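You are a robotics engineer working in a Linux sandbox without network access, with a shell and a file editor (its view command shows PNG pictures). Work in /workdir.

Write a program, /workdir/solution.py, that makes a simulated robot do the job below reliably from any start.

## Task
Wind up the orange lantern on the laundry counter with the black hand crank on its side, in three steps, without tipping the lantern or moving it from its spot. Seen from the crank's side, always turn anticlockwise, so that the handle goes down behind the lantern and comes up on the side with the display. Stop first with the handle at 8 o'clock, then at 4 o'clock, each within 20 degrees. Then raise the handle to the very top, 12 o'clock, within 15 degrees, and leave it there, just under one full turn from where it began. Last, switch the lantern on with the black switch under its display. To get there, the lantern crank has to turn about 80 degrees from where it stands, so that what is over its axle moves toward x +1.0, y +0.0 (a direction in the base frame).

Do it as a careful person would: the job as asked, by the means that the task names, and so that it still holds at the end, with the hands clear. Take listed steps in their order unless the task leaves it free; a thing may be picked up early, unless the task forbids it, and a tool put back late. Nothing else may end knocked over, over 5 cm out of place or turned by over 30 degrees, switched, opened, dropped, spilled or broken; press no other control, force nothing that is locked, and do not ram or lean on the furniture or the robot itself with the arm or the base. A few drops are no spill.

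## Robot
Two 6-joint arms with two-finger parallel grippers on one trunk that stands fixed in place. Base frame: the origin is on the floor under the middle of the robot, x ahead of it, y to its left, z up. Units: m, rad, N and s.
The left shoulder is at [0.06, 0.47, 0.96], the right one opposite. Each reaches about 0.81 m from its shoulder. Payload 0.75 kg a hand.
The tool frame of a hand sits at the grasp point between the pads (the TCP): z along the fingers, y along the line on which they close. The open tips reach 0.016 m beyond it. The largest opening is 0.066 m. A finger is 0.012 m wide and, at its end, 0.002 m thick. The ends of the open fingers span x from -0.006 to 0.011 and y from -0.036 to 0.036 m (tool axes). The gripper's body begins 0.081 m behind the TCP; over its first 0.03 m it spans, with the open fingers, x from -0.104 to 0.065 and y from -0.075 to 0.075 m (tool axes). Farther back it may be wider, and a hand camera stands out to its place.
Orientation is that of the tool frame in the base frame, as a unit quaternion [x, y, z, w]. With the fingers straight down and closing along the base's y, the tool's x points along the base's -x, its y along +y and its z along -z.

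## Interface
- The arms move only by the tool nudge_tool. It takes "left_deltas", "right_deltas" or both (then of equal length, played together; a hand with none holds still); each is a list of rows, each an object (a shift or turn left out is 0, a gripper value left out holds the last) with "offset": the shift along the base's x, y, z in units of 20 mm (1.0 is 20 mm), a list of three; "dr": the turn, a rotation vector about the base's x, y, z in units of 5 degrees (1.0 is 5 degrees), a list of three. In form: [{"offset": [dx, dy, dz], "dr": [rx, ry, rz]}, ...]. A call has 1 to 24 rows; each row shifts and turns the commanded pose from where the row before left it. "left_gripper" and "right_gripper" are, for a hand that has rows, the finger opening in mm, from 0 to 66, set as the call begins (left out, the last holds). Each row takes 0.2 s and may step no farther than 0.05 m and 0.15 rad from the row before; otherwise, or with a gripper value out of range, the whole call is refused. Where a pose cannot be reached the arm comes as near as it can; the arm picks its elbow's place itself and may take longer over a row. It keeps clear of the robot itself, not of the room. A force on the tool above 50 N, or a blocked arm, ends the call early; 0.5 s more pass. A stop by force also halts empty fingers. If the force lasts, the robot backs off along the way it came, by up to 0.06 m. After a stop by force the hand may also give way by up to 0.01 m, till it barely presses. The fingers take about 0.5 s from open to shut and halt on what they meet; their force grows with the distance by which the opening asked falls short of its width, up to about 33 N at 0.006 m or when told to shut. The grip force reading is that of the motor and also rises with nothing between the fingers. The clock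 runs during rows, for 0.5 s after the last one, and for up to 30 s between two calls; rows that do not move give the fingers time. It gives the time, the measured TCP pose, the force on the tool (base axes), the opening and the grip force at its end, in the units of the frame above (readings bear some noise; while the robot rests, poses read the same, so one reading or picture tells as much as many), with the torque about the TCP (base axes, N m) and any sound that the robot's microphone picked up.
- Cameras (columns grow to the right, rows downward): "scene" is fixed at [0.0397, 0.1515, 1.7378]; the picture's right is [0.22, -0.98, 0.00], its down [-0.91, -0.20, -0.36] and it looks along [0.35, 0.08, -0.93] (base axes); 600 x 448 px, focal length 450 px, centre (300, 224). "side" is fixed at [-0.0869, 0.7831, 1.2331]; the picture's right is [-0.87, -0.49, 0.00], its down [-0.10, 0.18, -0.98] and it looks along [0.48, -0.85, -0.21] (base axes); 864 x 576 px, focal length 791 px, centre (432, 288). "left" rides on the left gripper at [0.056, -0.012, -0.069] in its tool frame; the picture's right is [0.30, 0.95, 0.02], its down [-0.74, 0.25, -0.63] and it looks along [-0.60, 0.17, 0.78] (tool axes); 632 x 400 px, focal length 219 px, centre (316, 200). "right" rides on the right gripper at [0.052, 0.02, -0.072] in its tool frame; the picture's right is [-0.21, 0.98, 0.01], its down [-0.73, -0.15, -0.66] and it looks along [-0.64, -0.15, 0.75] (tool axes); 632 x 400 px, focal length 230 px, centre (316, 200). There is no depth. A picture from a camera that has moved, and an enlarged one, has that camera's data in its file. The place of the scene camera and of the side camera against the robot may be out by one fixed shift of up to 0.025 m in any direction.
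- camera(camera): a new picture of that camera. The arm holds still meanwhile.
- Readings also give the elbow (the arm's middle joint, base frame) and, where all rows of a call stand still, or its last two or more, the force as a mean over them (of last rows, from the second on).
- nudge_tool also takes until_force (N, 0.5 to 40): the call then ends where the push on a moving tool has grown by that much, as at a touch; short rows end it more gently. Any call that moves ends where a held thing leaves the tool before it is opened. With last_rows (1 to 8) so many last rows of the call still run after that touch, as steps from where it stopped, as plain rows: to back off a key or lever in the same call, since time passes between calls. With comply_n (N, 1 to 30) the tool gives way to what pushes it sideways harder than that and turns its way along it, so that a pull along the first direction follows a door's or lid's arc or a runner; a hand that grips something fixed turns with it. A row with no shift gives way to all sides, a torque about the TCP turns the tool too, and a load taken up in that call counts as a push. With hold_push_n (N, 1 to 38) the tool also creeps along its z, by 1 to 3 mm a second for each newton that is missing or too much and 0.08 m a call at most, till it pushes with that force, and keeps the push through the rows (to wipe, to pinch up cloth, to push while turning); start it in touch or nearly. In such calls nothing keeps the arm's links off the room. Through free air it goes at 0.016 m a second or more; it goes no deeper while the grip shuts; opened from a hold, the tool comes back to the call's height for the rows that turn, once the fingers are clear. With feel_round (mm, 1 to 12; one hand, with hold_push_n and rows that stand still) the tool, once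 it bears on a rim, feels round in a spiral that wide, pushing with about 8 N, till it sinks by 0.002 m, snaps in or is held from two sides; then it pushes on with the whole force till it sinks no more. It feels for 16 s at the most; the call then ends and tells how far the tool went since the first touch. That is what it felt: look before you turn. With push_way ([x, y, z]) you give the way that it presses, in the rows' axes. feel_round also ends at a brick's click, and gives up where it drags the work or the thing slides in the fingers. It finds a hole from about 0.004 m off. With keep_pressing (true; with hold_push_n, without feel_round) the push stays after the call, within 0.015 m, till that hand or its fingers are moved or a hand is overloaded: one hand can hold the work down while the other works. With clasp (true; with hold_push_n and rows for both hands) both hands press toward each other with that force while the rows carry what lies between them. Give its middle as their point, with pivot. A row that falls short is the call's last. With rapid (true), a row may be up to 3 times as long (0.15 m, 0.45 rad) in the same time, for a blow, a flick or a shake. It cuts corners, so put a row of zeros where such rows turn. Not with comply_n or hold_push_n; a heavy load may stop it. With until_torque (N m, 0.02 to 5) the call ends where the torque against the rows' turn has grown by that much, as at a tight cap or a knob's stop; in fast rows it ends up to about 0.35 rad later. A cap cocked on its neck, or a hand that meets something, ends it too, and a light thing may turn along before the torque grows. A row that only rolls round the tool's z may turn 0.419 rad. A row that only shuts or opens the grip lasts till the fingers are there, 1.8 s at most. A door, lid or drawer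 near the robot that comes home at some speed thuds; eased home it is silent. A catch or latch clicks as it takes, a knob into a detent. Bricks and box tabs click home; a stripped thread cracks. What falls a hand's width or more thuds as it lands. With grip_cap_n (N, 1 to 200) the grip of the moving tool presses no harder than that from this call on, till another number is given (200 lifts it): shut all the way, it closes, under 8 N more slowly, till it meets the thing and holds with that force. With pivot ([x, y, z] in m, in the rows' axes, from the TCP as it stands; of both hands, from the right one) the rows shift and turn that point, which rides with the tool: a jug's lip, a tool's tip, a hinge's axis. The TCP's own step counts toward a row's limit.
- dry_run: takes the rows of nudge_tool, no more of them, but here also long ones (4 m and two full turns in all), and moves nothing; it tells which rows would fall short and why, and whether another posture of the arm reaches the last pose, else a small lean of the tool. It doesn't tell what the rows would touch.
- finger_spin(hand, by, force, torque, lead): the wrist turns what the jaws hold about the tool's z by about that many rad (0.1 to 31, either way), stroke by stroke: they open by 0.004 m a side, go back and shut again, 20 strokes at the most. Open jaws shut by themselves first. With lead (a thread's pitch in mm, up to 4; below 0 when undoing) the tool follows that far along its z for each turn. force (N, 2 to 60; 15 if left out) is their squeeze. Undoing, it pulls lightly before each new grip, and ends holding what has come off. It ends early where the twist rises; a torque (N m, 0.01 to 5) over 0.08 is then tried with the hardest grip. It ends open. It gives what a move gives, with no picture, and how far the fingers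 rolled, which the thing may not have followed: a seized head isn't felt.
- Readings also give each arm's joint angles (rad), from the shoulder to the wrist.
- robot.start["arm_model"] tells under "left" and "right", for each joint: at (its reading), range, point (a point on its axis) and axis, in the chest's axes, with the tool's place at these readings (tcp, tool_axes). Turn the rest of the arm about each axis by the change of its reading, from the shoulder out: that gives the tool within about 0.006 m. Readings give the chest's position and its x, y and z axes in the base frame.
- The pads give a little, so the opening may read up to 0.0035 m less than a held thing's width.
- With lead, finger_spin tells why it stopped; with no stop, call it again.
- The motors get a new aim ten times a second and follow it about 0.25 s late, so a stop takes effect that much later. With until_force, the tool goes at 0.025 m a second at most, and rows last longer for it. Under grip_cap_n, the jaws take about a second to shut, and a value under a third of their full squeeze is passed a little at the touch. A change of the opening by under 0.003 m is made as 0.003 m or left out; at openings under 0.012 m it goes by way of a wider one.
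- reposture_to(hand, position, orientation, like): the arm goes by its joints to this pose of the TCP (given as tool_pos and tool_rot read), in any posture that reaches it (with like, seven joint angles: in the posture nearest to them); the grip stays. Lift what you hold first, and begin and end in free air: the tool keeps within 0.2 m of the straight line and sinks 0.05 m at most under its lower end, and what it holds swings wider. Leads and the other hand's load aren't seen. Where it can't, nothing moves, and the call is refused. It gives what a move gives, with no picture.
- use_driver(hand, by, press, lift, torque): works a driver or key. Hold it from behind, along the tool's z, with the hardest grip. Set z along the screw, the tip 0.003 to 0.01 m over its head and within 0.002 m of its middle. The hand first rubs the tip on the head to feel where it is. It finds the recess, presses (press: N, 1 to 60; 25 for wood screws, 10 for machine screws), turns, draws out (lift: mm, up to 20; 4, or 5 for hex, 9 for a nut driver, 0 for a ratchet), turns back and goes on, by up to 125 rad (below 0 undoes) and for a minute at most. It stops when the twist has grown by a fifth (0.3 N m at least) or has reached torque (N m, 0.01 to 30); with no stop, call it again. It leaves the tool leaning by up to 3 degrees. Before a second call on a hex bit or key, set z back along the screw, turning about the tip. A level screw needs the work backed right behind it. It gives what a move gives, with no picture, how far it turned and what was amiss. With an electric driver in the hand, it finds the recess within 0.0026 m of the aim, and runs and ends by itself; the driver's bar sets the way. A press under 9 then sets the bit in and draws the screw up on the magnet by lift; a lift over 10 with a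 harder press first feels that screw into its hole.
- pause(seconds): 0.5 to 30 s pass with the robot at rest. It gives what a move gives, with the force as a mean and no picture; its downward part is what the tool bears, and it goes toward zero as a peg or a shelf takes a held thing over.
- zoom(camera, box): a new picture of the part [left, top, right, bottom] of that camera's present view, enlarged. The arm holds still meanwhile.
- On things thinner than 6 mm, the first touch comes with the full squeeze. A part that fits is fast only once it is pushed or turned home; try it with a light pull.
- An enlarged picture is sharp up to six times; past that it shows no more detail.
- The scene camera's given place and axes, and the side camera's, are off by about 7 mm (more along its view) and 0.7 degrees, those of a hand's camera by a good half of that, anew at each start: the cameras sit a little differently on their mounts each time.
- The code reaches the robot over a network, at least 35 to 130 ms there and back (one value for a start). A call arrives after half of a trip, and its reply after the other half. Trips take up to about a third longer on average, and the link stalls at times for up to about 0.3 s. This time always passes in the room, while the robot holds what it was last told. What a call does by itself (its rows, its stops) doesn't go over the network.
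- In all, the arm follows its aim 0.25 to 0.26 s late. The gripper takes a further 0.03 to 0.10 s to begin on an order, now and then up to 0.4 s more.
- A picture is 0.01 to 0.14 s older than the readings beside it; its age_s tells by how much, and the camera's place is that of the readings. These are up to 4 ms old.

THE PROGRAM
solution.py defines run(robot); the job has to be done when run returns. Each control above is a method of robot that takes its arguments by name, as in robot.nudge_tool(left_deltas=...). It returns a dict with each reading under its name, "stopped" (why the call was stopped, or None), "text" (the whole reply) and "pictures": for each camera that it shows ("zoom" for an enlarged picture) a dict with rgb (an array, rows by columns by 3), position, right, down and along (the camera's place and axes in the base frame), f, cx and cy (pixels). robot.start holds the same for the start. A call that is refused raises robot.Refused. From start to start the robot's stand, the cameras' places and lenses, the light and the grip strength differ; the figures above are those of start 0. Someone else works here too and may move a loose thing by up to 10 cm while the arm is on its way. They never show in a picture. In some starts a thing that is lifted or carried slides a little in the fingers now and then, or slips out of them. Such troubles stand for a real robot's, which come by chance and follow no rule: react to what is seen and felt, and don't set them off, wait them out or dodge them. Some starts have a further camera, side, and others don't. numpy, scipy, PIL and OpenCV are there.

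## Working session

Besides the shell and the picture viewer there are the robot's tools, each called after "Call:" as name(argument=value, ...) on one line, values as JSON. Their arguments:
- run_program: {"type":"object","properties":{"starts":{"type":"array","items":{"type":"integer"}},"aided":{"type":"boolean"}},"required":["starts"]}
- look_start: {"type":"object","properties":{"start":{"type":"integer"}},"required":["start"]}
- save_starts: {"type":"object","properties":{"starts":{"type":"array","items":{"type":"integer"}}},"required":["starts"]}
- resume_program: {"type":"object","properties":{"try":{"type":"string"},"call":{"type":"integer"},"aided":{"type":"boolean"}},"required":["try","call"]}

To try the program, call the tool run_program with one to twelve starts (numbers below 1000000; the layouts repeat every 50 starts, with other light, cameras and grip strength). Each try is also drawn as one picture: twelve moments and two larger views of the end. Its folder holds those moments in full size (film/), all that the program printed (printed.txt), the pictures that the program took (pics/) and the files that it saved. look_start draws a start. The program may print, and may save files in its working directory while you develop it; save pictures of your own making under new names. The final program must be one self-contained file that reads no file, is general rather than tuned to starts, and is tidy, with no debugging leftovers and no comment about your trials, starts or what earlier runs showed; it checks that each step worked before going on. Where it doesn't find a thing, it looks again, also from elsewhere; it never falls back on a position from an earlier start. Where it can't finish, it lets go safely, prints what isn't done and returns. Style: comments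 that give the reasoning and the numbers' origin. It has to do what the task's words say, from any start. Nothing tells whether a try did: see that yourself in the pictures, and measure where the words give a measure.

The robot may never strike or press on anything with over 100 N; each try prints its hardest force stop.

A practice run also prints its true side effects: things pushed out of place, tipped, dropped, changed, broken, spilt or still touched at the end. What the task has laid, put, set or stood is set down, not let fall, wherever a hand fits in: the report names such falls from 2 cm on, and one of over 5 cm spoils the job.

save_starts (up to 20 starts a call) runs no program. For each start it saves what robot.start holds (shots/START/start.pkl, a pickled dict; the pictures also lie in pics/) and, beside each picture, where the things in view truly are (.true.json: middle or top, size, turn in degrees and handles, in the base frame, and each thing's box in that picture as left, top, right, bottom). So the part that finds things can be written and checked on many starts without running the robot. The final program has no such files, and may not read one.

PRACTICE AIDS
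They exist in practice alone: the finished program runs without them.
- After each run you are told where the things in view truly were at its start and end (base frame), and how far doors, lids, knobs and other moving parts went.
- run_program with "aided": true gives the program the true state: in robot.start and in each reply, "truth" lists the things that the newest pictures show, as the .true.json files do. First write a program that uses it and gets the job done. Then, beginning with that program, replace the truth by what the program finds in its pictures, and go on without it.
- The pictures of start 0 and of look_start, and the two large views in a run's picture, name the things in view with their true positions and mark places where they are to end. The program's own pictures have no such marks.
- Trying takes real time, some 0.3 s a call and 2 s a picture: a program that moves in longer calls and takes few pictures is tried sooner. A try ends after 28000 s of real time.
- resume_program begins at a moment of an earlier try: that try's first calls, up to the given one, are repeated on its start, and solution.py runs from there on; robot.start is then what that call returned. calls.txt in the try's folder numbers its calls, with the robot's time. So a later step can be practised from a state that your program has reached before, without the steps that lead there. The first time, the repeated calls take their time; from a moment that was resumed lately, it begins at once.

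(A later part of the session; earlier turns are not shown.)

```bash
cd /workdir && cat src/d_arm.py
```

```text
# ---------------------------------------------------------------- arms

class Chain:
    """An arm as waist, shoulder and elbow with a ball wrist; its sizes come from the arm model."""

    AXES = UP, EY, EY, UP, EY, UP
    STIFFNESS = np.array([450, 170, 480, 130, 160, 11])  # N m/rad: motor torque read over lag behind the aim

    def __init__(self, start, hand, tool):
        model = start["arm_model"][hand]
        joints = [0, 1, 3, 4, 5, 6]  # the model's third joint is fixed
        shoulder, elbow, wrist = np.array(model["point"])[[1, 3, 5]]
        self.lengths = np.linalg.norm(np.diff([shoulder, elbow, wrist, model["tcp"]], axis=0), axis=1)
        self.shoulder = start["chest position"] + shoulder @ np.array(start["chest axes"])
        self.limits = np.array(model["range"])[joints]
        # Here shoulder and elbow count from the straight arm, which is not where they read zero.
        self.limits[1:3] += (self.angles(tool) - np.array(model["at"])[joints])[1:3, None]

    def spare_reach(self, tool):
        return self.lengths[:2].sum() - np.linalg.norm(tool.backed(self.lengths[2]).p - self.shoulder)

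    def angles(self, tool):
        upper, fore, hand = self.lengths
        wrist = tool.backed(hand).p - self.shoulder
        waist = np.arctan2(wrist[1], wrist[0])
        elbow = np.arccos(np.clip((wrist @ wrist - upper ** 2 - fore ** 2) / (2 * upper * fore), -1, 1))
        shoulder = np.arctan2(np.hypot(*wrist[:2]), wrist[2]) - np.arctan2(fore * np.sin(elbow), upper + fore * np.cos(elbow))
        R = (rot(waist * UP) @ rot((shoulder + elbow) * EY)).T @ tool.R
        return np.array([waist, shoulder, elbow, np.arctan2(R[1, 2], R[0, 2]),
                         np.arccos(np.clip(R[2, 2], -1, 1)), np.arctan2(R[2, 1], -R[2, 0])])

    def frames(self, angles):
        """Each joint's frame, and last the tool's."""
        frames, (upper, fore, hand) = [Pose(self.shoulder)], self.lengths
        for angle, axis, length in zip(angles, self.AXES, (0, 0, upper, fore, 0, 0)):
            frames.append(frames[-1] @ Pose(length * UP, rot(angle * axis)))
        return frames[1:] + [frames[-1] @ Pose(hand * UP)]

    def tool(self, angles):
        return self.frames(angles)[-1]

    def strain(self, angles, force, torque):
        """How far beyond its place each joint has to be aimed for the tool to give a force and a torque."""
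        *joints, tool = self.frames(angles)
        loads = [(torque + np.cross(tool.p - joint.p, force)) @ joint.R @ axis for joint, axis in zip(joints, self.AXES)]
        return loads / self.STIFFNESS


class Arm:
    """One arm, moved in true poses. error is what the pictures tell about its readings: six joint
    offsets, then the tool's shift and turn twice over (a lasting part and the play of the moment)."""

    def __init__(self, robot, hand):
        self.robot, self.hand, self.reply = robot, hand, robot.start
        self.reading = self.aim = self.read()
        self.chain = Chain(robot.start, hand, self.reading)
        self.error = np.zeros(18)
        # Friction leaves each joint short of its aim, by an amount that depends on the way it last
        # turned: row 0 after turning back, row 1 after turning on. Each free move measures it anew.
        self.lag = np.array([[0, 0.030, 0.006, 0, 0.02, 0], [-0.01, 0, -0.016, 0, 0.02, 0]])
        self.way = np.zeros(6, int)

    def read(self):
        return Pose(self.reply[self.hand + "_tool_pos"], Rotation.from_quat(self.reply[self.hand + "_tool_rot"]).as_matrix())

    @property
    def opening(self):
        return self.reply[self.hand + "_opening"]

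    @staticmethod
    def mount(error):
        return Pose(error[6:9] + error[12:15], rot(error[9:12] + error[15:]))

    def pose(self, change=0):
        error = self.error + change
        return self.chain.tool(self.chain.angles(self.reading) + error[:6]) @ self.mount(error)

    def angles_to_read(self, pose):
        return self.chain.angles(pose @ self.mount(self.error).inv()) - self.error[:6]

    def send(self, aims, **options):
        """Commands one row for each aim. False where the robot ended the move by itself."""
        for first in range(0, len(aims), 24):
            rows = []
            for aim in aims[first:first + 24]:
                rows.append({"offset": ((aim.p - self.aim.p) / 0.02).tolist(),
                             "dr": (rotvec(aim.R @ self.aim.R.T) / (5 * DEG)).tolist()})
                self.aim = aim
            self.reply = self.robot.nudge_tool(**{self.hand + "_deltas": rows}, **options)
            self.reading = self.read()
            if self.reply["stopped"] or any(words in self.reply["text"] for words in ("now the measured", "out of reach")):
                self.aim = self.reading
                return False
        return True

    def grip(self, opening, rows=3):
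        self.send([self.aim] * rows, **{self.hand + "_gripper": 1000 * opening})

    def follow(self, path, speed=0.1, loads=None):
        """Moves through true poses at up to speed (m/s), each joint aimed ahead by its friction. In
        contact, the path begins where the tool is, and loads gives a force and a torque for each pose."""
        aims, before = [self.aim], self.angles_to_read(path[0] if loads else self.pose())
        for index in range(bool(loads), len(path)):
            angles = self.angles_to_read(path[index])
            turning = abs(angles - before) > (0.0005 if loads else 0.004)
            self.way, before = np.where(turning, angles > before, self.way), np.where(turning, angles, before)
            strain = self.chain.strain(angles, *loads[index]) if loads else 0
            last, aim = aims[-1], self.chain.tool(angles + strain - self.lag[self.way, range(6)])
            shift, turn = last.gap(aim)
            count = int(max(shift / (0.2 * speed), turn / min(0.14, 2 * speed))) + 1
            aims += [last.toward(aim, (k + 1) / count) for k in range(count)]
        if not self.send(aims[1:] + ([] if loads else aims[-1:])):
            return False
        if not loads:
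            lag = np.clip(self.chain.angles(self.reading) - self.chain.angles(self.aim), -0.08, 0.08)
            self.lag[self.way, range(6)] = lag
            self.lag[:, 3:] = lag[3:]  # the wrist sags by weight, whichever way it came
        return True

    def settle(self, pose, within=0.003):
        """Short corrections in free air until the tool is at the pose."""
        for _ in range(5):
            shift, turn = self.pose().gap(pose)
            if shift < within and turn < 2 * DEG:
                return
            self.follow([pose], speed=0.06)

    def relax(self):
        """Takes the push off, so that the hand stays where it is when it lets go."""
        aim = self.chain.tool(self.chain.angles(self.reading) - self.lag.mean(0))
        self.send([self.aim.toward(aim, share) for share in (0.25, 0.5, 0.75, 1)])
```

```bash
cd /workdir && cat src/f_plan.py src/g_job.py src/z_dev.py
```

```text
# ---------------------------------------------------------------- planning

WIDE, AROUND_HANDLE = 0.066, 0.040  # finger openings
FINGERTIP = np.array([0.003, 0, 0.0155])
PADS = np.array([0.002, 0, -0.003])  # where the handle's axis is to cross the fingers
STAND_OFF, LET_GO = 0.03, 0.012  # how far back from the handle the hand is before a grip, and after it


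@lru_cache
def hand_balls(opening):
    """Balls (x, y, z, radius) that fill a hand, in its tool's axes, as measured on the gripper."""
    balls = [[0.056, y, -0.077, 0.016] for y in (-0.014, 0.014)]  # camera
    balls += [[0, 0, z, 0.036] for z in (-0.11, -0.14, -0.17, -0.2)]  # motor and wrist
    for side in (-1, 1):
        for t in (0, 0.12, 0.25, 0.4, 0.6, 0.8, 1):  # finger
            balls += [[x, side * (opening / 2 + y), 0.0155 - 0.069 * t, 0]
                      for x in (-0.0025 - 0.024 * t, 0.0083 + 0.022 * t) for y in (0.006 * t, 0.001 + 0.028 * t)]
        balls += [[x, side * y, z, 0.011] for x in (-0.012, 0.012) for y in (0.025, 0.045, 0.066) for z in (-0.076, -0.09)]  # rail
        balls += [[x, side * 0.008, z, 0.019] for x, z in ((-0.098, -0.102), (-0.08, -0.114))]  # bracket
    return np.array(balls)


def pointing(azimuth, dip):
    """The tool's axes with its fingers toward an azimuth, dipped below level, its camera underneath."""
    return rot(azimuth * UP) @ rot((np.pi / 2 + dip) * EY)


class Stroke:
    """One grip on the handle, and the angle (span) through which it turns the crank. The fingers slant
    from the handle's axis; they come from above at roll 0, and from the display's side at 90 degrees."""

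    def __init__(self, slant, roll, span=0.0):
        self.slant, self.roll, self.span = slant, roll, span

    def pose(self, lantern, turn=0.0):
        # The handle doesn't spin on its lever, so the hand rolls with it, and a little ahead: the pads'
        # friction then gives about half of the crank's torque, where it would otherwise add as much.
        R = rot((1.05 * turn + min(turn, 4 * DEG) - self.roll) * EY) @ pointing(-np.pi / 2, self.slant)
        # 11 mm in from the handle's end, which keeps the fingertips 6 mm off the lever.
        handle = AXLE_HEIGHT * UP + rot((lantern.crank + turn) * EY) @ [0, 0.076, CRANK_RADIUS]
        return lantern.pose @ Pose(handle - R @ PADS, R)


def press_pose(lantern, swing, dip, gap):
    """The shut fingers with their leading corner a gap before the upper end of the switched-off rocker."""
    R = pointing(swing, dip)
    return lantern.pose @ Pose([-0.054 - gap, 0, 0.0535] - R @ [-0.0025, 0, 0.0155], R)


class Planner:
    """Chooses poses and ways that the arms reach and that keep them clear of everything."""

    def __init__(self, belief):
        self.belief, spot = belief, belief.lantern.pose.p
        self.room = Pose(spot, rot(room_heading(View(belief.robot.start["pictures"]["scene"]), spot) * UP))

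    def leeway(self, arm, pose):
        """How far inside the arm's range a pose is, in m (0.1 m for a radian); below 0 outside it."""
        angles, chain = arm.angles_to_read(pose), arm.chain
        joints = min((angles - chain.limits[:, 0]).min() - 0.08, (chain.limits[:, 1] - angles).min() - 0.08, angles[4] - 0.2)
        return min(0.1 * joints, chain.spare_reach(pose @ arm.mount(arm.error).inv()) - 0.004)

    def clearance(self, arm, pose, opening, touching=()):
        """The room to spare round a hand and its arm, in m, but for the parts that it is to touch."""
        lantern, balls = self.belief.lantern, hand_balls(opening)
        centres, radii = pose(balls[:, :3]), balls[:, 3]
        free = centres[:, 2] - lantern.pose.p[2]
        for solid, place in lantern.parts():
            if solid not in touching:
                free = np.minimum(free, solid.distance(place.inv()(centres)))
        for other in self.belief.arms.values():
            if other is not arm:
                theirs = hand_balls(other.opening)
                free = np.minimum(free, (cdist(centres, other.pose()(theirs[:, :3])) - theirs[:, 3]).min(1) - 0.01)
        # An error of a few degrees moves a part the more, the farther it is from the fingertips.
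        spare = (free - radii - 0.002 - 0.08 * np.linalg.norm(balls[:, :3], axis=1)).min()
        # The arms keep out of the space past the counter's left end, where a drying rack stands. Its top
        # bar, 0.41 m above the counter, begins 0.18 m before the lantern's spot and 0.41 m to its
        # left, give or take 0.015 m; below, it slopes away.
        elbow, wrist = (frame.p for frame in arm.chain.frames(arm.chain.angles(pose))[2:4])
        x, y, z = self.room.inv()(np.vstack([np.linspace(arm.chain.shoulder, elbow, 6), np.linspace(elbow, wrist, 6), centres])).T
        rack = np.maximum(-0.195 + 0.1 * (0.41 - z) - x, 0.395 + 0.4 * (0.41 - z) - y)
        return min(spare, (rack - np.r_[np.full(12, 0.035), radii]).min())

    def ease(self, arm, poses, opening, touching=()):
        """The least leeway or clearance over some poses; more than 12 mm is no better."""
        least = min([0.012] + [self.leeway(arm, pose) for pose in poses])
        for pose in poses:
            if least > -0.004:
                least = min(least, self.clearance(arm, pose, opening, touching))
        return least

    def route(self, arm, goal, margin):
        """Poses from where the hand is to a goal: straight in the joints, but drawn back at both ends and
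        bowed in between as far as it takes to keep the margin. Near an end that has less room, it only
        has to gain room."""
        chain, start = arm.chain, arm.pose()
        ends = [(pose.p, self.clearance(arm, pose, arm.opening) - 0.002) for pose in (start, goal)]
        t = np.linspace(0, 1, 3 + int(10 * abs(chain.angles(goal) - chain.angles(start)).max()))[1:-1, None]

        def way(shape):
            out, home = ([pose.backed(share * 0.1 * abs(shape[6])) for share in (0.5, 1)] for pose in (start, goal))
            bow = (1 - t) * chain.angles(out[1]) + t * chain.angles(home[1]) + np.sin(np.pi * t) * shape[:6]
            return out + [chain.tool(angles) for angles in bow] + home[::-1] + [goal]

        def lack(pose):
            wanted = min([margin] + [room + 0.15 * np.linalg.norm(pose.p - p) for p, room in ends])
            return max(0, wanted - self.clearance(arm, pose, arm.opening)) + 3 * max(0, -0.002 - self.leeway(arm, pose))

        # The search begins with the straight way, then with the shoulder or the elbow raised.
        for shape in np.array([[0, 0, 0, 0, 0, 0, 0.01], [0, -0.5, 0, 0, 0, 0, 0.3], [0, 0, -0.5, 0, 0, 0, 0.5]]):
            found = least_squares(lambda shape: np.r_[[lack(pose) for pose in way(shape)], 0.004 * shape], shape, max_nfev=15, x_scale=0.2)
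            if found.fun[:-7].max() < 0.005:
                return way(found.x)
        raise Trouble(f"there is no clear way for the {arm.hand} hand")

    def bearing(self, arm):
        x, y, _ = self.belief.lantern.pose.p - arm.chain.shoulder
        return np.arctan2(y, x)

    def viewpoints(self, arm):
        """Poses that show the whole lantern between and past the open fingers, the best first."""
        lantern, lens = self.belief.lantern, self.belief.brackets[arm.hand].p
        found = []
        for swing, dip in product((0, -20, 20, -40, 40), (58, 68, 48)):
            R = pointing(self.bearing(arm) + swing * DEG, dip * DEG)
            pose = Pose(lantern.pose(0.14 * UP) - R @ (lens + 0.26 * unit(FINGERTIP - lens)), R)
            sees_crank = -R[:, 2] @ lantern.pose.R[:, 1] if arm.hand == "left" else 0
            if self.leeway(arm, pose) > 0 and self.clearance(arm, pose, WIDE) > 0.01:
                found.append((sees_crank - abs(swing) / 200 - abs(dip - 58) / 50, pose))
        return [pose for _, pose in sorted(found, key=lambda entry: -entry[0])]

    def on_cap(self, arm, dip):
        """The tool with the lower corners of its open fingertips astride the cap, which is 6 mm lower there."""
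        R = pointing(self.bearing(arm), dip)
        return Pose(self.belief.lantern.pose((LANTERN_HEIGHT - 0.006) * UP) - R @ [0.008, 0, 0.0155], R)

    def holding_dip(self, arm):
        """The steeper the fingers press, the less the wrist gives; reach sets the limit."""
        def merit(dip):
            pose = self.on_cap(arm, dip)
            return min(0.012, self.leeway(arm, pose), self.leeway(arm, pose.shifted(0.02 * UP))) + 0.002 * dip
        return max(np.arange(18, 51, 2) * DEG, key=merit)

    def stroke(self, arm, goal):
        """The next stroke toward a crank angle. Where the arm can't roll through the whole step,
        the step is shared out evenly over as few grips as will do."""
        lantern, left = self.belief.lantern, goal - self.belief.lantern.crank
        now, best = arm.angles_to_read(arm.pose()), (-np.inf, None)
        for slant, roll in product(np.arange(26, 71, 4) * DEG, np.arange(-50, 121, 4) * DEG):
            stroke = Stroke(slant, roll)
            angles = arm.angles_to_read(stroke.pose(lantern))
            ease = self.ease(arm, [stroke.pose(lantern).backed(STAND_OFF)], AROUND_HANDLE, CRANK)
            cost = 0.006 * abs(slant - 45 * DEG) + 0.002 * abs(angles - now).max()
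            for turn in np.linspace(0, left, int(left / (4 * DEG)) + 2):
                pose = stroke.pose(lantern, turn)
                before, angles = angles, arm.angles_to_read(pose)
                ease = min(ease, self.ease(arm, [pose], AROUND_HANDLE, CRANK), self.leeway(arm, pose.backed(LET_GO)))
                # A jump of the angles is a joint's end, or the wrist whipping through its straight posture.
                if ease < -0.003 or abs(angles - before).max() > 0.45:
                    break
                # Twice the span is worth 10 mm of room, but never the last of it.
                span = left / np.ceil(left / (turn + 1e-6))
                merit = 0.01 * np.log(span) + 0.7 * ease + 4 * min(ease, 0) - cost
                if turn > 0 and merit > best[0]:
                    best = merit, Stroke(slant, roll, span)
                    best[1].ease = ease
        if not best[1]:
            raise Trouble("no grip on the handle is within reach")
        return best[1]

    def press(self, arm):
        """The swing and dip of the fingers for the switch: as square on to it as there is room for."""
        def merit(angles):
            poses = [press_pose(self.belief.lantern, *angles, gap) for gap in (0.02, 0.05)]
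            near = press_pose(self.belief.lantern, *angles, -0.005)
            ease = min(self.ease(arm, poses, 0), self.leeway(arm, near), self.clearance(arm, near, 0, (ROCKER,)) + 0.012)
            return ease + 4 * min(ease, 0) - 0.012 * angles[0] ** 2 - 0.012 * angles[1] ** 2
        return max(product(np.arange(-60, 61, 10) * DEG, np.arange(20, 56, 5) * DEG), key=merit)


# ---------------------------------------------------------------- the job

GIVE = 3.5 * DEG  # how far the hand goes before the crank follows, as the pads give


class Job:
    def __init__(self, robot):
        self.robot = robot
        self.worker, self.holder = Arm(robot, "left"), Arm(robot, "right")
        self.belief = Belief(robot, {arm.hand: arm for arm in (self.worker, self.holder)})
        self.plan, self.push = None, 7.0

    @property
    def lantern(self):
        return self.belief.lantern

    def go(self, arm, goal, margin=0.015, speed=0.15):
        if not arm.follow(self.plan.route(arm, goal, margin), speed):
            raise Trouble(f"the {arm.hand} arm was stopped on its way")

    def look(self, arm):
        fit = self.belief.look(arm)
        if not fit:
            raise Trouble(f"the {arm.hand} camera doesn't find the lantern")
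        return fit

    def find(self):
        if not self.belief.survey("scene"):
            raise Trouble("the lantern was not found")
        self.plan = Planner(self.belief)
        for arm in (self.worker, self.holder):
            self.go(arm, self.plan.viewpoints(arm)[0], 0.03)
            self.look(arm)

    def hold(self):
        arm, dip = self.holder, self.plan.holding_dip(self.holder)
        self.go(arm, self.plan.on_cap(arm, dip).shifted(0.02 * UP).backed(0.05), 0.025)
        self.look(arm)
        self.go(arm, self.plan.on_cap(arm, dip).shifted(0.02 * UP).backed(0.01), speed=0.06)
        self.look(arm)
        seat = self.plan.on_cap(arm, dip)
        arm.settle(seat.shifted(0.008 * UP))
        for force in (5, 20, 32, 40):
            arm.follow([seat.shifted(0.01 * UP), seat], 0.05, [(-force * UP, np.zeros(3))] * 2)

    def roll(self, span):
        arm, lantern = self.worker, self.lantern
        axle, axis, start = lantern.pose(AXLE_HEIGHT * UP), lantern.pose.R[:, 1], arm.pose()
        spoke = np.cross(axis, np.cross(start(PADS) - axle, axis))
        turned = rolled = 0.0
        for _ in range(int(span / (5 * DEG)) + 4):
            step = min(10 * DEG, span + GIVE - turned)
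            path, loads = [], []
            for more in np.linspace(0, step, 4):
                R, swing = rot((rolled + 1.05 * more) * axis) @ start.R, rot((turned + more) * axis)
                path.append(Pose(axle + swing @ (start(PADS) - axle) - R @ PADS, R))
                out = swing @ unit(spoke)
                along = np.cross(axis, out)
                loads.append((self.push * (along - out * max(out[2], 0) * ramp(-along[2], 0, 0.3)), 0.35 * axis))
            if step < 2 * DEG or self.plan.ease(arm, path[-1:], arm.opening, CRANK) < -0.004:
                break
            if not arm.follow(path, 0.05, loads):
                break
            now, aimed = arm.pose(), turned + step
            turned = np.arctan2(np.cross(spoke, now(PADS) - axle) @ axis, spoke @ (now(PADS) - axle))
            rolled = rotvec(now.R @ start.R.T) @ axis
            say("      aimed %.1f turned %.1f rolled %.1f push %.1f est %.1f" % (aimed / DEG, turned / DEG, rolled / DEG, self.push, (lantern.crank + turned - GIVE) / DEG),
                "r %.1f a %.1f" % (1000 * np.linalg.norm(np.cross(now(PADS) - axle, axis)), 1000 * (now(PADS) - axle) @ axis), (np.array(arm.reply["right_tool_pos"]) - self.holder.reading.p) * 1000)
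            self.push = np.clip(self.push + 0.4 * (aimed - turned) / DEG, 0, 18)
        return max(turned - GIVE, 0)

    def stroke(self, goal):
        arm = self.worker
        stroke = self.plan.stroke(arm, goal)
        say("STROKE %.0f/%.0f:%.0f e%.0f" % (stroke.slant / DEG, stroke.roll / DEG, stroke.span / DEG, stroke.ease * 1000))
        self.go(arm, stroke.pose(self.lantern).backed(STAND_OFF))
        self.look(arm)
        arm.settle(stroke.pose(self.lantern).backed(0.022))
        arm.follow([stroke.pose(self.lantern).backed(d) for d in (0.015, 0.007, 0)], 0.05)
        self.look(arm)
        arm.settle(stroke.pose(self.lantern), 0.002)
        arm.grip(0, 4)
        if not 0.012 < arm.opening < 0.023:
            raise Trouble("the fingers missed the handle")
        turned = self.roll(min(stroke.span, goal - self.lantern.crank))
        arm.relax()
        arm.grip(AROUND_HANDLE)
        arm.follow([arm.pose().backed(LET_GO)], 0.04)
        self.lantern.crank += turned
        self.belief.loosen(0.004, 3 * DEG, 10 * DEG)
        self.look(arm)

    def wind(self):
        self.worker.grip(AROUND_HANDLE)
        for goal in STOPS:
            for _ in range(10):
                if self.lantern.crank > goal - 6 * DEG:
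                    break
                self.stroke(goal)
            else:
                raise Trouble("the crank doesn't turn")
            self.robot.pause(seconds=2)

    def switch_on(self):
        arm = self.worker
        angles = self.plan.press(arm)
        self.go(arm, press_pose(self.lantern, *angles, 0.04), 0.025)
        self.look(arm)
        arm.grip(0)
        arm.settle(press_pose(self.lantern, *angles, 0.018))
        self.look(arm)
        arm.settle(press_pose(self.lantern, *angles, 0.008), 0.002)
        arm.follow([press_pose(self.lantern, *angles, gap) for gap in (0.008, 0.004, 0, -0.003)], 0.02, [(np.zeros(3), np.zeros(3))] * 4)
        for force in (3, 6, 9):
            arm.follow([press_pose(self.lantern, *angles, gap) for gap in (0, -0.003)], 0.02, [(force * self.lantern.pose.R[:, 0], np.zeros(3))] * 2)
        arm.follow([press_pose(self.lantern, *angles, gap) for gap in (0.01, 0.02, 0.04)], 0.04)
        arm.grip(AROUND_HANDLE)
        self.belief.look(arm, learn=False)

    def withdraw(self):
        arm = self.holder
        arm.send([arm.aim.shifted(0.01 * k * UP) for k in range(1, 9)])
        for arm in (self.worker, self.holder):
            self.go(arm, self.plan.viewpoints(arm)[0], 0.03)
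            self.belief.look(arm, learn=False)


def run(robot):
    job = Job(robot)
    try:
        job.find()
        job.hold()
        job.wind()
        job.switch_on()
        job.withdraw()
    except Trouble as trouble:
        print("Not done:", trouble)


# ---- development wrapper
import pickle,traceback,time
np.set_printoptions(precision=1,suppress=True,linewidth=200)
_run=run;LOG=[];TR={};LINES=[];STAT=dict(tilt=0,back=0,top=0,shift=0,yaw=0)
def say(*a): LINES.append(' '.join(map(str,a)))
def tr():
    L=TR.get('wind-up lantern')
    if not L: return ''
    L0=TR.setdefault('first',L);d=(np.subtract(L['centre'],L0['centre'])*1000).round().astype(int);c=TR.get('lantern crank',{}).get('now',0)
    STAT.update(tilt=max(STAT['tilt'],L['tilt']),top=max(STAT['top'],c),shift=max(STAT['shift'],int(np.hypot(*d[:2]))),yaw=max(STAT['yaw'],abs(L['yaw']-L0['yaw'])));STAT['back']=round(max(STAT['back'],STAT['top']-c),1)
    return '|| crank %s sw %s d%s yaw %+.0f tilt %s'%(c,TR.get('lantern switch',{}).get('now'),d[:2],L['yaw']-L0['yaw'],L['tilt'])
class Spy:
    def __init__(s,r):
        s._r=r;s.start=r.start;s.Refused=r.Refused
        for t in r.start.get('truth',[]): TR[t['name']]=t
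    def __getattr__(s,n):
        f=getattr(s._r,n)
        def g(**k):
            o=f(**k)
            for t in o.get('truth',[]): TR[t['name']]=t
            x={k:v for k,v in o.items() if k not in s.start and 'allow' not in k and 'mean' not in k and k not in('stops so far','taken') and 'times;' not in k and 'still pressing' not in k}
            if x or o['stopped']: say('NOTE',o['stopped'],x)
            STAT['t']=o.get('time_s',STAT.get('t'));return o
        return g
_send=Arm.send
def send(s,aims,**k):
    r=_send(s,aims,**k);o=s.reply;g=getattr(s,'goal',None);e=''
    if g is not None: e='err %s %s'%((s.pose().p-g.p)*1000,rotvec(s.pose().R@g.R.T)/DEG)
    say('%5.1f'%o['time_s'],s.hand[0],len(aims),k or '',e,'F',np.round(o[s.hand+'_contact_force']).astype(int),'w',o[s.hand+'_opening'],tr())
    LOG.append(dict(hand=s.hand,kw=k,cmd=(s.aim.p,s.aim.R),way=s.way.copy(),lag=s.lag.copy(),o={k:v for k,v in o.items() if k!='pictures'}));return r
Arm.send=send
_follow=Arm.follow
def follow(s,path,*a,**k): s.goal=path[-1];return _follow(s,path,*a,**k)
Arm.follow=follow
_match=match
def match(view,guess,doubt,trials,covers=(),*a,**k):
    r=_match(view,guess,doubt,trials,covers,*a,**k);f=r[0];n=sum('pic' in e for e in LOG)
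    LOG.append(dict(pic=view.picture,cam=(view.pose.p,view.pose.R),guess=(guess.pose.p,guess.pose.R,guess.crank,guess.rocker),doubt=doubt,trials=trials,covers=[(s is WEDGE,p.p,p.R) for s,p in covers],truth=dict(TR),px=f.outline.pixels,w=f.weight,step=f.step))
    say('   pic',n,'q%.2f n%d'%(f.quality,len(f.weight)),f.step[:3]*1000,f.step[3:]/DEG,'crank %.1f'%(f.thing.crank/DEG),'sup %.2f %d'%f.support(LEVER,HANDLE),tr());return r
def run(robot):
    try: _run(Spy(robot))
    except Exception: print(traceback.format_exc()[-700:])
    print(STAT,tr());open('trace.txt','w').write('\n'.join(LINES)+'\n');pickle.dump(LOG,open('log.pkl','wb'))
```

```bash
cd /workdir && cat src/c_vision.py src/e_belief.py
```

```text
# ---------------------------------------------------------------- seeing

def ramp(x, zero, one):
    return np.clip((x - zero) / (one - zero), 0, 1)


class View:
    """A picture with its camera, prepared for asking where the edges of a thing may lie."""

    def __init__(self, picture, scale=1.0):
        axes = np.column_stack([picture[key] for key in ("right", "down", "along")])
        self.picture, self.pose = picture, Pose(picture["position"], Rotation.from_matrix(axes).as_matrix())
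        self.f = picture["f"] * scale
        self.centre = np.array([picture["cx"], picture["cy"]]) * scale - 0.5
        rgb = cv2.resize(np.asarray(picture["rgb"], np.float32), None, fx=scale, fy=scale, interpolation=cv2.INTER_AREA)
        # Exposure differs between cameras, so brightness counts against the picture's light parts.
        rgb = cv2.GaussianBlur(rgb, (0, 0), 0.8) / np.float32(max(np.percentile(rgb.max(2), 90), 1))
        self.rgb, self.size = rgb, np.array(rgb.shape[1::-1])
        red, green, blue = np.moveaxis(rgb + 0.02, 2, 0)
        value, warmth = rgb.max(2), 1 - blue / red
        # Glare turns the orange into a pale yellow, so the brighter it is the less tint it needs.
        orange = ramp(warmth + 0.25 * ramp(value, 0.6, 1), 0.3, 0.5) * ramp(green / red, 1.05, 0.95) * ramp(value, 0.08, 0.2)
        black = ramp(value, 0.65, 0.35) * (1 - ramp(warmth, 0.45, 0.7) * ramp(value, 0.15, 0.35))
        pale = ramp(abs(warmth), 0.6, 0.4) * ramp(value, 0.15, 0.35)
        self.colours = np.dstack([black, orange, pale, np.ones_like(value)])
        # Orange on wood differs more in tint than in brightness, so tint counts threefold.
        light, total = rgb.mean(2), red + green + blue + 0.15
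        level = cv2.dilate(light, np.ones((7, 7))) + 0.08
        layers = np.dstack([light, 3 * (red - green) / total, 3 * (green - blue) / total])
        gx, gy = (cv2.Sobel(layers, -1, *order, scale=1 / 8) for order in ((1, 0), (0, 1)))
        gx[..., 0] /= level
        gy[..., 0] /= level
        self.tensor = np.dstack([(gx * gx).sum(2), (gx * gy).sum(2), (gy * gy).sum(2)])

    def project(self, points):
        local = self.pose.inv()(points)
        return self.centre + self.f * local[..., :2] / np.maximum(local[..., 2:], 1e-3)

    def rays(self, pixels):
        flat = (pixels - self.centre) / self.f
        return np.c_[flat, np.ones(len(flat))] @ self.pose.R.T

    def evidence(self, pixels, normals, inside, outside):
        """For a grid of pixels: how like an edge with that normal and those two colours it looks
        there (0 to 1), and the bare contrast across it."""
        def sample(image, at):
            return cv2.remap(image, at.astype(np.float32), None, cv2.INTER_LINEAR, borderMode=cv2.BORDER_CONSTANT)

        def colour(step, kind):
            return np.take_along_axis(sample(self.colours, pixels + step * normals), np.reshape(kind, (-1, 1, 1)), 2)[..., 0]

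        xx, xy, yy = np.moveaxis(sample(self.tensor, pixels), 2, 0)
        nx, ny = normals[..., 0], normals[..., 1]
        across = np.maximum(xx * nx * nx + 2 * xy * nx * ny + yy * ny * ny, 1e-12)
        edge = across / (across + 0.03 ** 2) * np.exp(-np.maximum(xx + yy - across, 0) / across / 0.2)
        return edge * colour(-2, inside) * colour(2, outside), np.sqrt(across)


def room_heading(view, spot):
    """How the room is turned against the robot: the way that most edges run on the counter round a spot."""
    steps = np.arange(-0.3, 0.3, 0.002)
    pixels = view.project(spot + np.dstack([*np.meshgrid(steps + 0.1, steps - 0.1), np.zeros((len(steps),) * 2)]))
    plan = cv2.remap(view.rgb.mean(2), pixels.astype(np.float32), None, cv2.INTER_CUBIC, borderValue=np.nan)
    gy, gx = np.nan_to_num(np.gradient(cv2.GaussianBlur(plan, (0, 0), 1.5))).reshape(2, -1)
    angles, weights = np.arctan2(gy, gx), np.minimum(np.hypot(gx, gy), 0.02)
    return max(np.arange(-15, 16) * DEG, key=lambda heading: weights @ np.exp(20 * np.cos(4 * (angles - heading))))


def first_hit(view, parts, pixels):
    """The index of the part that is seen at each pixel, len(parts) where there is none."""
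    rays = view.rays(pixels)
    depths = [solid.entry(pose.inv()(view.pose.p), rays @ pose.R) for solid, pose in parts]
    return np.argmin(depths + [np.full(len(rays), 1e9)], axis=0)


class Outline:
    """Points along the colour borders that a thing should show in a view."""

    def __init__(self, view, thing, covers=(), spacing=3.0):
        parts = thing.parts()
        owner, points, normals = [np.zeros(0, int)], [np.zeros((0, 3))], [np.zeros((0, 2))]
        for index, (solid, pose) in enumerate(parts):
            corners = pose(solid.points)
            corners = corners[view.pose.inv()(corners)[:, 2] > 0.01]
            if solid.colour == HAND or len(corners) < 3:
                continue
            flat = view.project(corners)
            hull = cv2.convexHull(flat.astype(np.float32), returnPoints=False)[:, 0]
            after = np.roll(hull, -1)
            sides = flat[after] - flat[hull]
            lengths = np.linalg.norm(sides, axis=1)
            marks = np.interp(np.arange(0, lengths.sum() - 1e-6, spacing), np.r_[0, lengths.cumsum()], np.arange(len(hull) + 1))
            side, share = marks.astype(int), marks[:, None] % 1
            owner.append(np.full(len(side), index))
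            points.append(corners[hull[side]] * (1 - share) + corners[after[side]] * share)
            normals.append(sides[side, ::-1] * [1, -1] / lengths[side, None])
        owner, points, normals = map(np.concatenate, (owner, points, normals))
        pixels = view.project(points)
        keep = np.all((pixels > 3) & (pixels < view.size - 4), axis=1)
        owner, points, normals, pixels = owner[keep], points[keep], normals[keep], pixels[keep]
        seen = parts + list(covers)
        colours = np.array([solid.colour for solid, _ in parts] + [HAND] * len(covers) + [ANY])
        outside = colours[first_hit(view, seen, pixels + 2.5 * normals)]
        keep = (first_hit(view, seen, pixels - 0.7 * normals) == owner) & (outside != colours[owner]) & (outside != HAND)
        self.owner, self.normals, self.pixels = owner[keep], normals[keep], pixels[keep]
        self.inside, self.outside = colours[self.owner], outside[keep]
        self.view, self.parts, self.points = view, parts, points[keep]

    def on(self, *solids):
        return np.array([solid in solids for solid, _ in self.parts])[self.owner]

    def slopes(self, thing, count):
        """How far each point moves along its normal, in pixels, with each of the thing's freedoms."""
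        columns = []
        for step in 1e-5 * np.eye(count):
            moves = [new @ old.inv() for (_, new), (_, old) in zip(thing.changed(step).parts(), self.parts)]
            moved = np.array([move(self.points) for move in moves])[self.owner, np.arange(len(self.owner))]
            columns.append(((self.view.project(moved) - self.pixels) * self.normals).sum(1) / 1e-5)
        return np.column_stack(columns)

    def nearest_edges(self, spread):
        """For each point: the offset of the likeliest edge along its normal, and its weight."""
        offsets = np.arange(-np.ceil(2.5 * spread) - 1, np.ceil(2.5 * spread) + 2)
        grid = self.pixels[:, None] + offsets[:, None] * self.normals[:, None]
        likeness, contrast = self.view.evidence(grid, self.normals[:, None], self.inside, self.outside)
        before, here, after = contrast[:, :-2], contrast[:, 1:-1], contrast[:, 2:]
        place = offsets[1:-1] + 0.5 * (after - before) / np.maximum(2 * here - before - after, 1e-6)
        weight = likeness[:, 1:-1] * (here >= before) * (here > after) * np.exp(-0.5 * (place / spread) ** 2)
        best = np.arange(len(weight)), weight.argmax(1)
        return place[best], weight[best]


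class Fit:
    """A thing drawn onto the edges in a view by robust Gauss-Newton steps, from guess.changed(step).
    doubt is the covariance of the guess; spreads are the shrinking search widths, in pixels."""

    def __init__(self, view, guess, doubt, covers=(), step=None, spreads=(5, 4, 3, 3, 2, 2, 1.5, 1.2, 1.2)):
        step = np.zeros(len(doubt)) if step is None else step
        prior = np.linalg.inv(doubt)
        self.thing, self.step, self.score, self.quality = guess, step, -np.inf, 0.0
        for spread in spreads:
            self.outline = Outline(view, guess.changed(step), covers)
            self.weight = np.zeros(len(self.outline.owner))
            if len(self.weight) < 20:
                return
            miss, self.weight = self.outline.nearest_edges(spread)
            slopes = self.outline.slopes(guess.changed(step), len(doubt))
            # Neighbouring points err alike, so each counts as if it were twice as unsure.
            pull = slopes.T * self.weight / (2 * spread) ** 2
            covariance = np.linalg.inv(pull @ slopes + prior)
            step = step + covariance @ (pull @ miss - prior @ step)
        self.thing, self.step, self.covariance = guess.changed(step), step, covariance
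        self.quality = self.weight.mean()
        self.score = (self.weight - 0.15).sum() - step @ prior @ step

    def support(self, *solids):
        """The share of these parts' borders that the picture bears out, and their length in points."""
        weight = self.weight[self.outline.on(*solids)]
        return weight.sum() / max(len(weight), 1), len(weight)


class Matcher:
    """Slides whole outlines across a view, to find where a fit should begin."""

    def __init__(self, view, reach):
        self.view, self.reach, self.maps = view, int(reach), {}
        self.grid = np.dstack(np.meshgrid(*map(np.arange, view.size))).astype(np.float32)

    def layer(self, inside, outside, sector):
        key = inside, outside, sector
        if key not in self.maps:
            normal = np.float32([np.cos(sector * np.pi / 8), np.sin(sector * np.pi / 8)])
            likeness = self.view.evidence(self.grid, normal, inside, outside)[0]
            self.maps[key] = np.pad(cv2.blur(cv2.dilate(likeness, np.ones((3, 3))), (3, 3)), self.reach)
        return self.maps[key]

    def best(self, outline):
        """The best score, and the shift in pixels that gives it."""
        width = 2 * self.reach + 1
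        total = np.zeros((width, width), np.float32)
        sectors = np.round(np.arctan2(outline.normals[:, 1], outline.normals[:, 0]) * 8 / np.pi).astype(int) % 16
        for (u, v), *key in zip(outline.pixels.round().astype(int), outline.inside, outline.outside, sectors):
            total += self.layer(*key)[v:v + width, u:u + width]
        v, u = np.unravel_index(total.argmax(), total.shape)
        return total[v, u] - 0.15 * len(sectors), np.array([u, v]) - self.reach


def match(view, guess, doubt, trials, covers=(), reach=0.04, keep=4):
    """Fits of the lantern near a guess, the best first. Each trial is a step from the guess; its
    outline is slid up to reach (m) across a small copy of the view, and the best few are fitted in full."""
    depth = max(view.pose.inv()(guess.pose(AXLE_HEIGHT * UP))[2], 0.1)
    small = View(view.picture, min(1.0, depth / view.f / 0.002))  # 2 mm a pixel: the handle is 9 wide
    small.pose = view.pose
    matcher, found = Matcher(small, reach * small.f / depth), []
    for trial in trials:
        score, shift = matcher.best(Outline(small, guess.changed(trial), covers, spacing=2))
        found.append((score, trial + np.r_[view.pose.R[:, :2] @ shift * depth / small.f, np.zeros(4)]))
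    found.sort(key=lambda entry: -entry[0])
    return sorted((Fit(view, guess, doubt, covers, step) for _, step in found[:keep]), key=lambda fit: -fit.score)


# ---------------------------------------------------------------- knowing where things are

class Belief:
    """A Kalman filter over the lantern's place and the errors of the arms and the fixed cameras.
    The readings put a hand up to 25 mm wrong, by an amount that changes as the wrist turns;
    a few pictures of the lantern from different postures bring that down to a millimetre or two."""

    PLAY = variances([0.0015] * 3, [0.6 * DEG] * 3)
    UNSEEN = variances(0.04, 0.04, 0.02, 0.1 * DEG, 0.1 * DEG, 15 * DEG, 15 * DEG)

    def __init__(self, robot, arms):
        self.robot, self.arms, self.lantern = robot, arms, None
        # The sizes of these errors are those that the robot's description gives.
        arm = block_diag(variances(np.array([1.5, 1.5, 2, 2.5, 2.5, 2.5]) * DEG, [0.004] * 3, [DEG] * 3), self.PLAY)
        self.doubt = block_diag(self.UNSEEN, arm, arm)
        self.slots = {"left": slice(7, 25), "right": slice(25, 43)}
        self.brackets, self.lens_shifts, self.finger_quality = {}, {}, {}
        for hand, arm in arms.items():
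            picture = robot.start["pictures"][hand]
            self.brackets[hand] = arm.reading.inv() @ View(picture).pose
            self.lens_shifts[hand], self.finger_quality[hand] = np.zeros(3), 0.3
            self.place_lens(arm, picture)

    def place_lens(self, arm, picture):
        """A hand's camera sits some millimetres off its given place; its open fingers show how."""
        fit = Fit(View(picture), Fingers(arm.reading, arm.opening), variances([0.004] * 3), spreads=(14, 10, 8, 6, 4, 3, 2, 1.5))
        if fit.quality > self.finger_quality[arm.hand]:
            self.lens_shifts[arm.hand], self.finger_quality[arm.hand] = -arm.reading.R.T @ fit.step, fit.quality

    def loosen(self, shift=0.0, yaw=0.0, crank=0.0):
        """Allows for the lantern and its crank having moved by about that much."""
        self.doubt[:7, :7] += variances(shift, shift, 0, 0, 0, yaw, crank)

    def survey(self, camera):
        """Looks for the lantern anywhere in reach with a fixed camera."""
        picture = self.robot.camera(camera=camera)["pictures"][camera]
        view = View(picture)
        # Where the search begins: at a worktop's usual height, the crank 80 degrees before 8 o'clock.
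        old = self.lantern or Lantern(Pose([0, 0, 0.88]), STOPS[0] - 80 * DEG)
        guess = LanternCap(Pose([0.45, 0, old.pose.p[2]]), old.crank, old.rocker)
        anywhere = self.UNSEEN + variances(1, 1, 0, 0, 0, 10, 0)
        places = [np.r_[x, y, np.zeros(5)] for x in np.arange(-0.2, 0.31, 0.1) for y in np.arange(-0.4, 0.51, 0.1)]
        for rough in match(view, guess, anywhere, places, reach=0.06, keep=6)[:3]:
            middle = rough.thing.pose(LANTERN_HEIGHT / 2 * UP)
            half = view.size / view.size[1] * min(0.17 * view.f / np.linalg.norm(middle - view.pose.p), view.size[1] / 2)
            centre = np.clip(view.project(middle), half, view.size - half)
            box = [int(edge) for edge in np.r_[centre - half, centre + half]]
            close = View(self.robot.zoom(camera=camera, box=box)["pictures"]["zoom"])
            turns = [np.r_[np.zeros(5), yaw, 0] for yaw in np.arange(-180, 180, 12) * DEG]
            fit = match(close, Lantern(rough.thing.pose, old.crank, old.rocker), anywhere, turns, reach=0.03, keep=6)[0]
            if fit.quality > 0.35:
                self.lantern = fit.thing
                # A fixed camera's own place is out by up to 25 mm.
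                self.doubt[:7], self.doubt[:, :7] = 0, 0
                self.doubt[:7, :7] = fit.covariance + variances([0.018] * 3, 0, 0, 3 * DEG, 5 * DEG)
                return fit
        return None

    def look(self, arm, learn=True, reach=None):
        """Finds the lantern with a hand's camera, near where it is believed to be. None if it is not."""
        picture = self.robot.camera(camera=arm.hand)["pictures"][arm.hand]
        slot, bracket = self.slots[arm.hand], self.brackets[arm.hand]
        view = View(picture)
        arm.reading = view.pose @ bracket.inv()
        if arm.opening > 0.06:
            self.place_lens(arm, picture)
        # Half of the play is taken to be new since the last picture.
        play = slice(slot.stop - 6, slot.stop)
        arm.error[12:] *= 0.5
        self.doubt[play] *= 0.5
        self.doubt[:, play] *= 0.5
        self.doubt[play, play] += 0.75 * self.PLAY
        tool = arm.pose()
        view.pose = tool @ bracket.shifted(self.lens_shifts[arm.hand])

        # An error of the arm shows as the opposite move of the lantern.
        axle = self.lantern.pose(AXLE_HEIGHT * UP)
        effect = np.eye(7, len(self.doubt))
        for column, change in enumerate(1e-5 * np.eye(18), slot.start):
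            move = arm.pose(change) @ tool.inv()
            effect[:6, column] = -np.r_[move(axle) - axle, rotvec(move.R)] / 1e-5
        doubt = effect @ self.doubt @ effect.T

        sight = unit(axle - view.pose.p)
        ways = np.r_[sight, np.zeros(4)], np.r_[np.zeros(3), sight, 0], np.eye(7)[5], np.eye(7)[6]
        steps = [way * np.sqrt(way @ doubt @ way) for way in ways]
        trials = [k * steps[0] + other for k in (-2, -1, 0, 1, 2) for other in [0] + [s * step for step in steps[1:] for s in (-1.3, 1.3)]]
        reach = reach or 0.015 + 2.5 * np.sqrt(np.diag(doubt)[:3].max())
        covers = [part for each in self.arms.values() for part in Fingers(each.pose(), each.opening).parts()]
        fit = match(view, self.lantern, doubt, trials, covers, reach)[0]
        if fit.quality < 0.4 or len(fit.weight) < 60:
            return None
        if learn:
            gain = self.doubt @ effect.T @ np.linalg.inv(doubt)
            change = gain @ fit.step
            self.doubt -= gain @ (doubt - fit.covariance) @ gain.T
            self.lantern = self.lantern.changed(change[:7])
            for hand, each in self.arms.items():
                each.error += change[self.slots[hand]]
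        return fit
```

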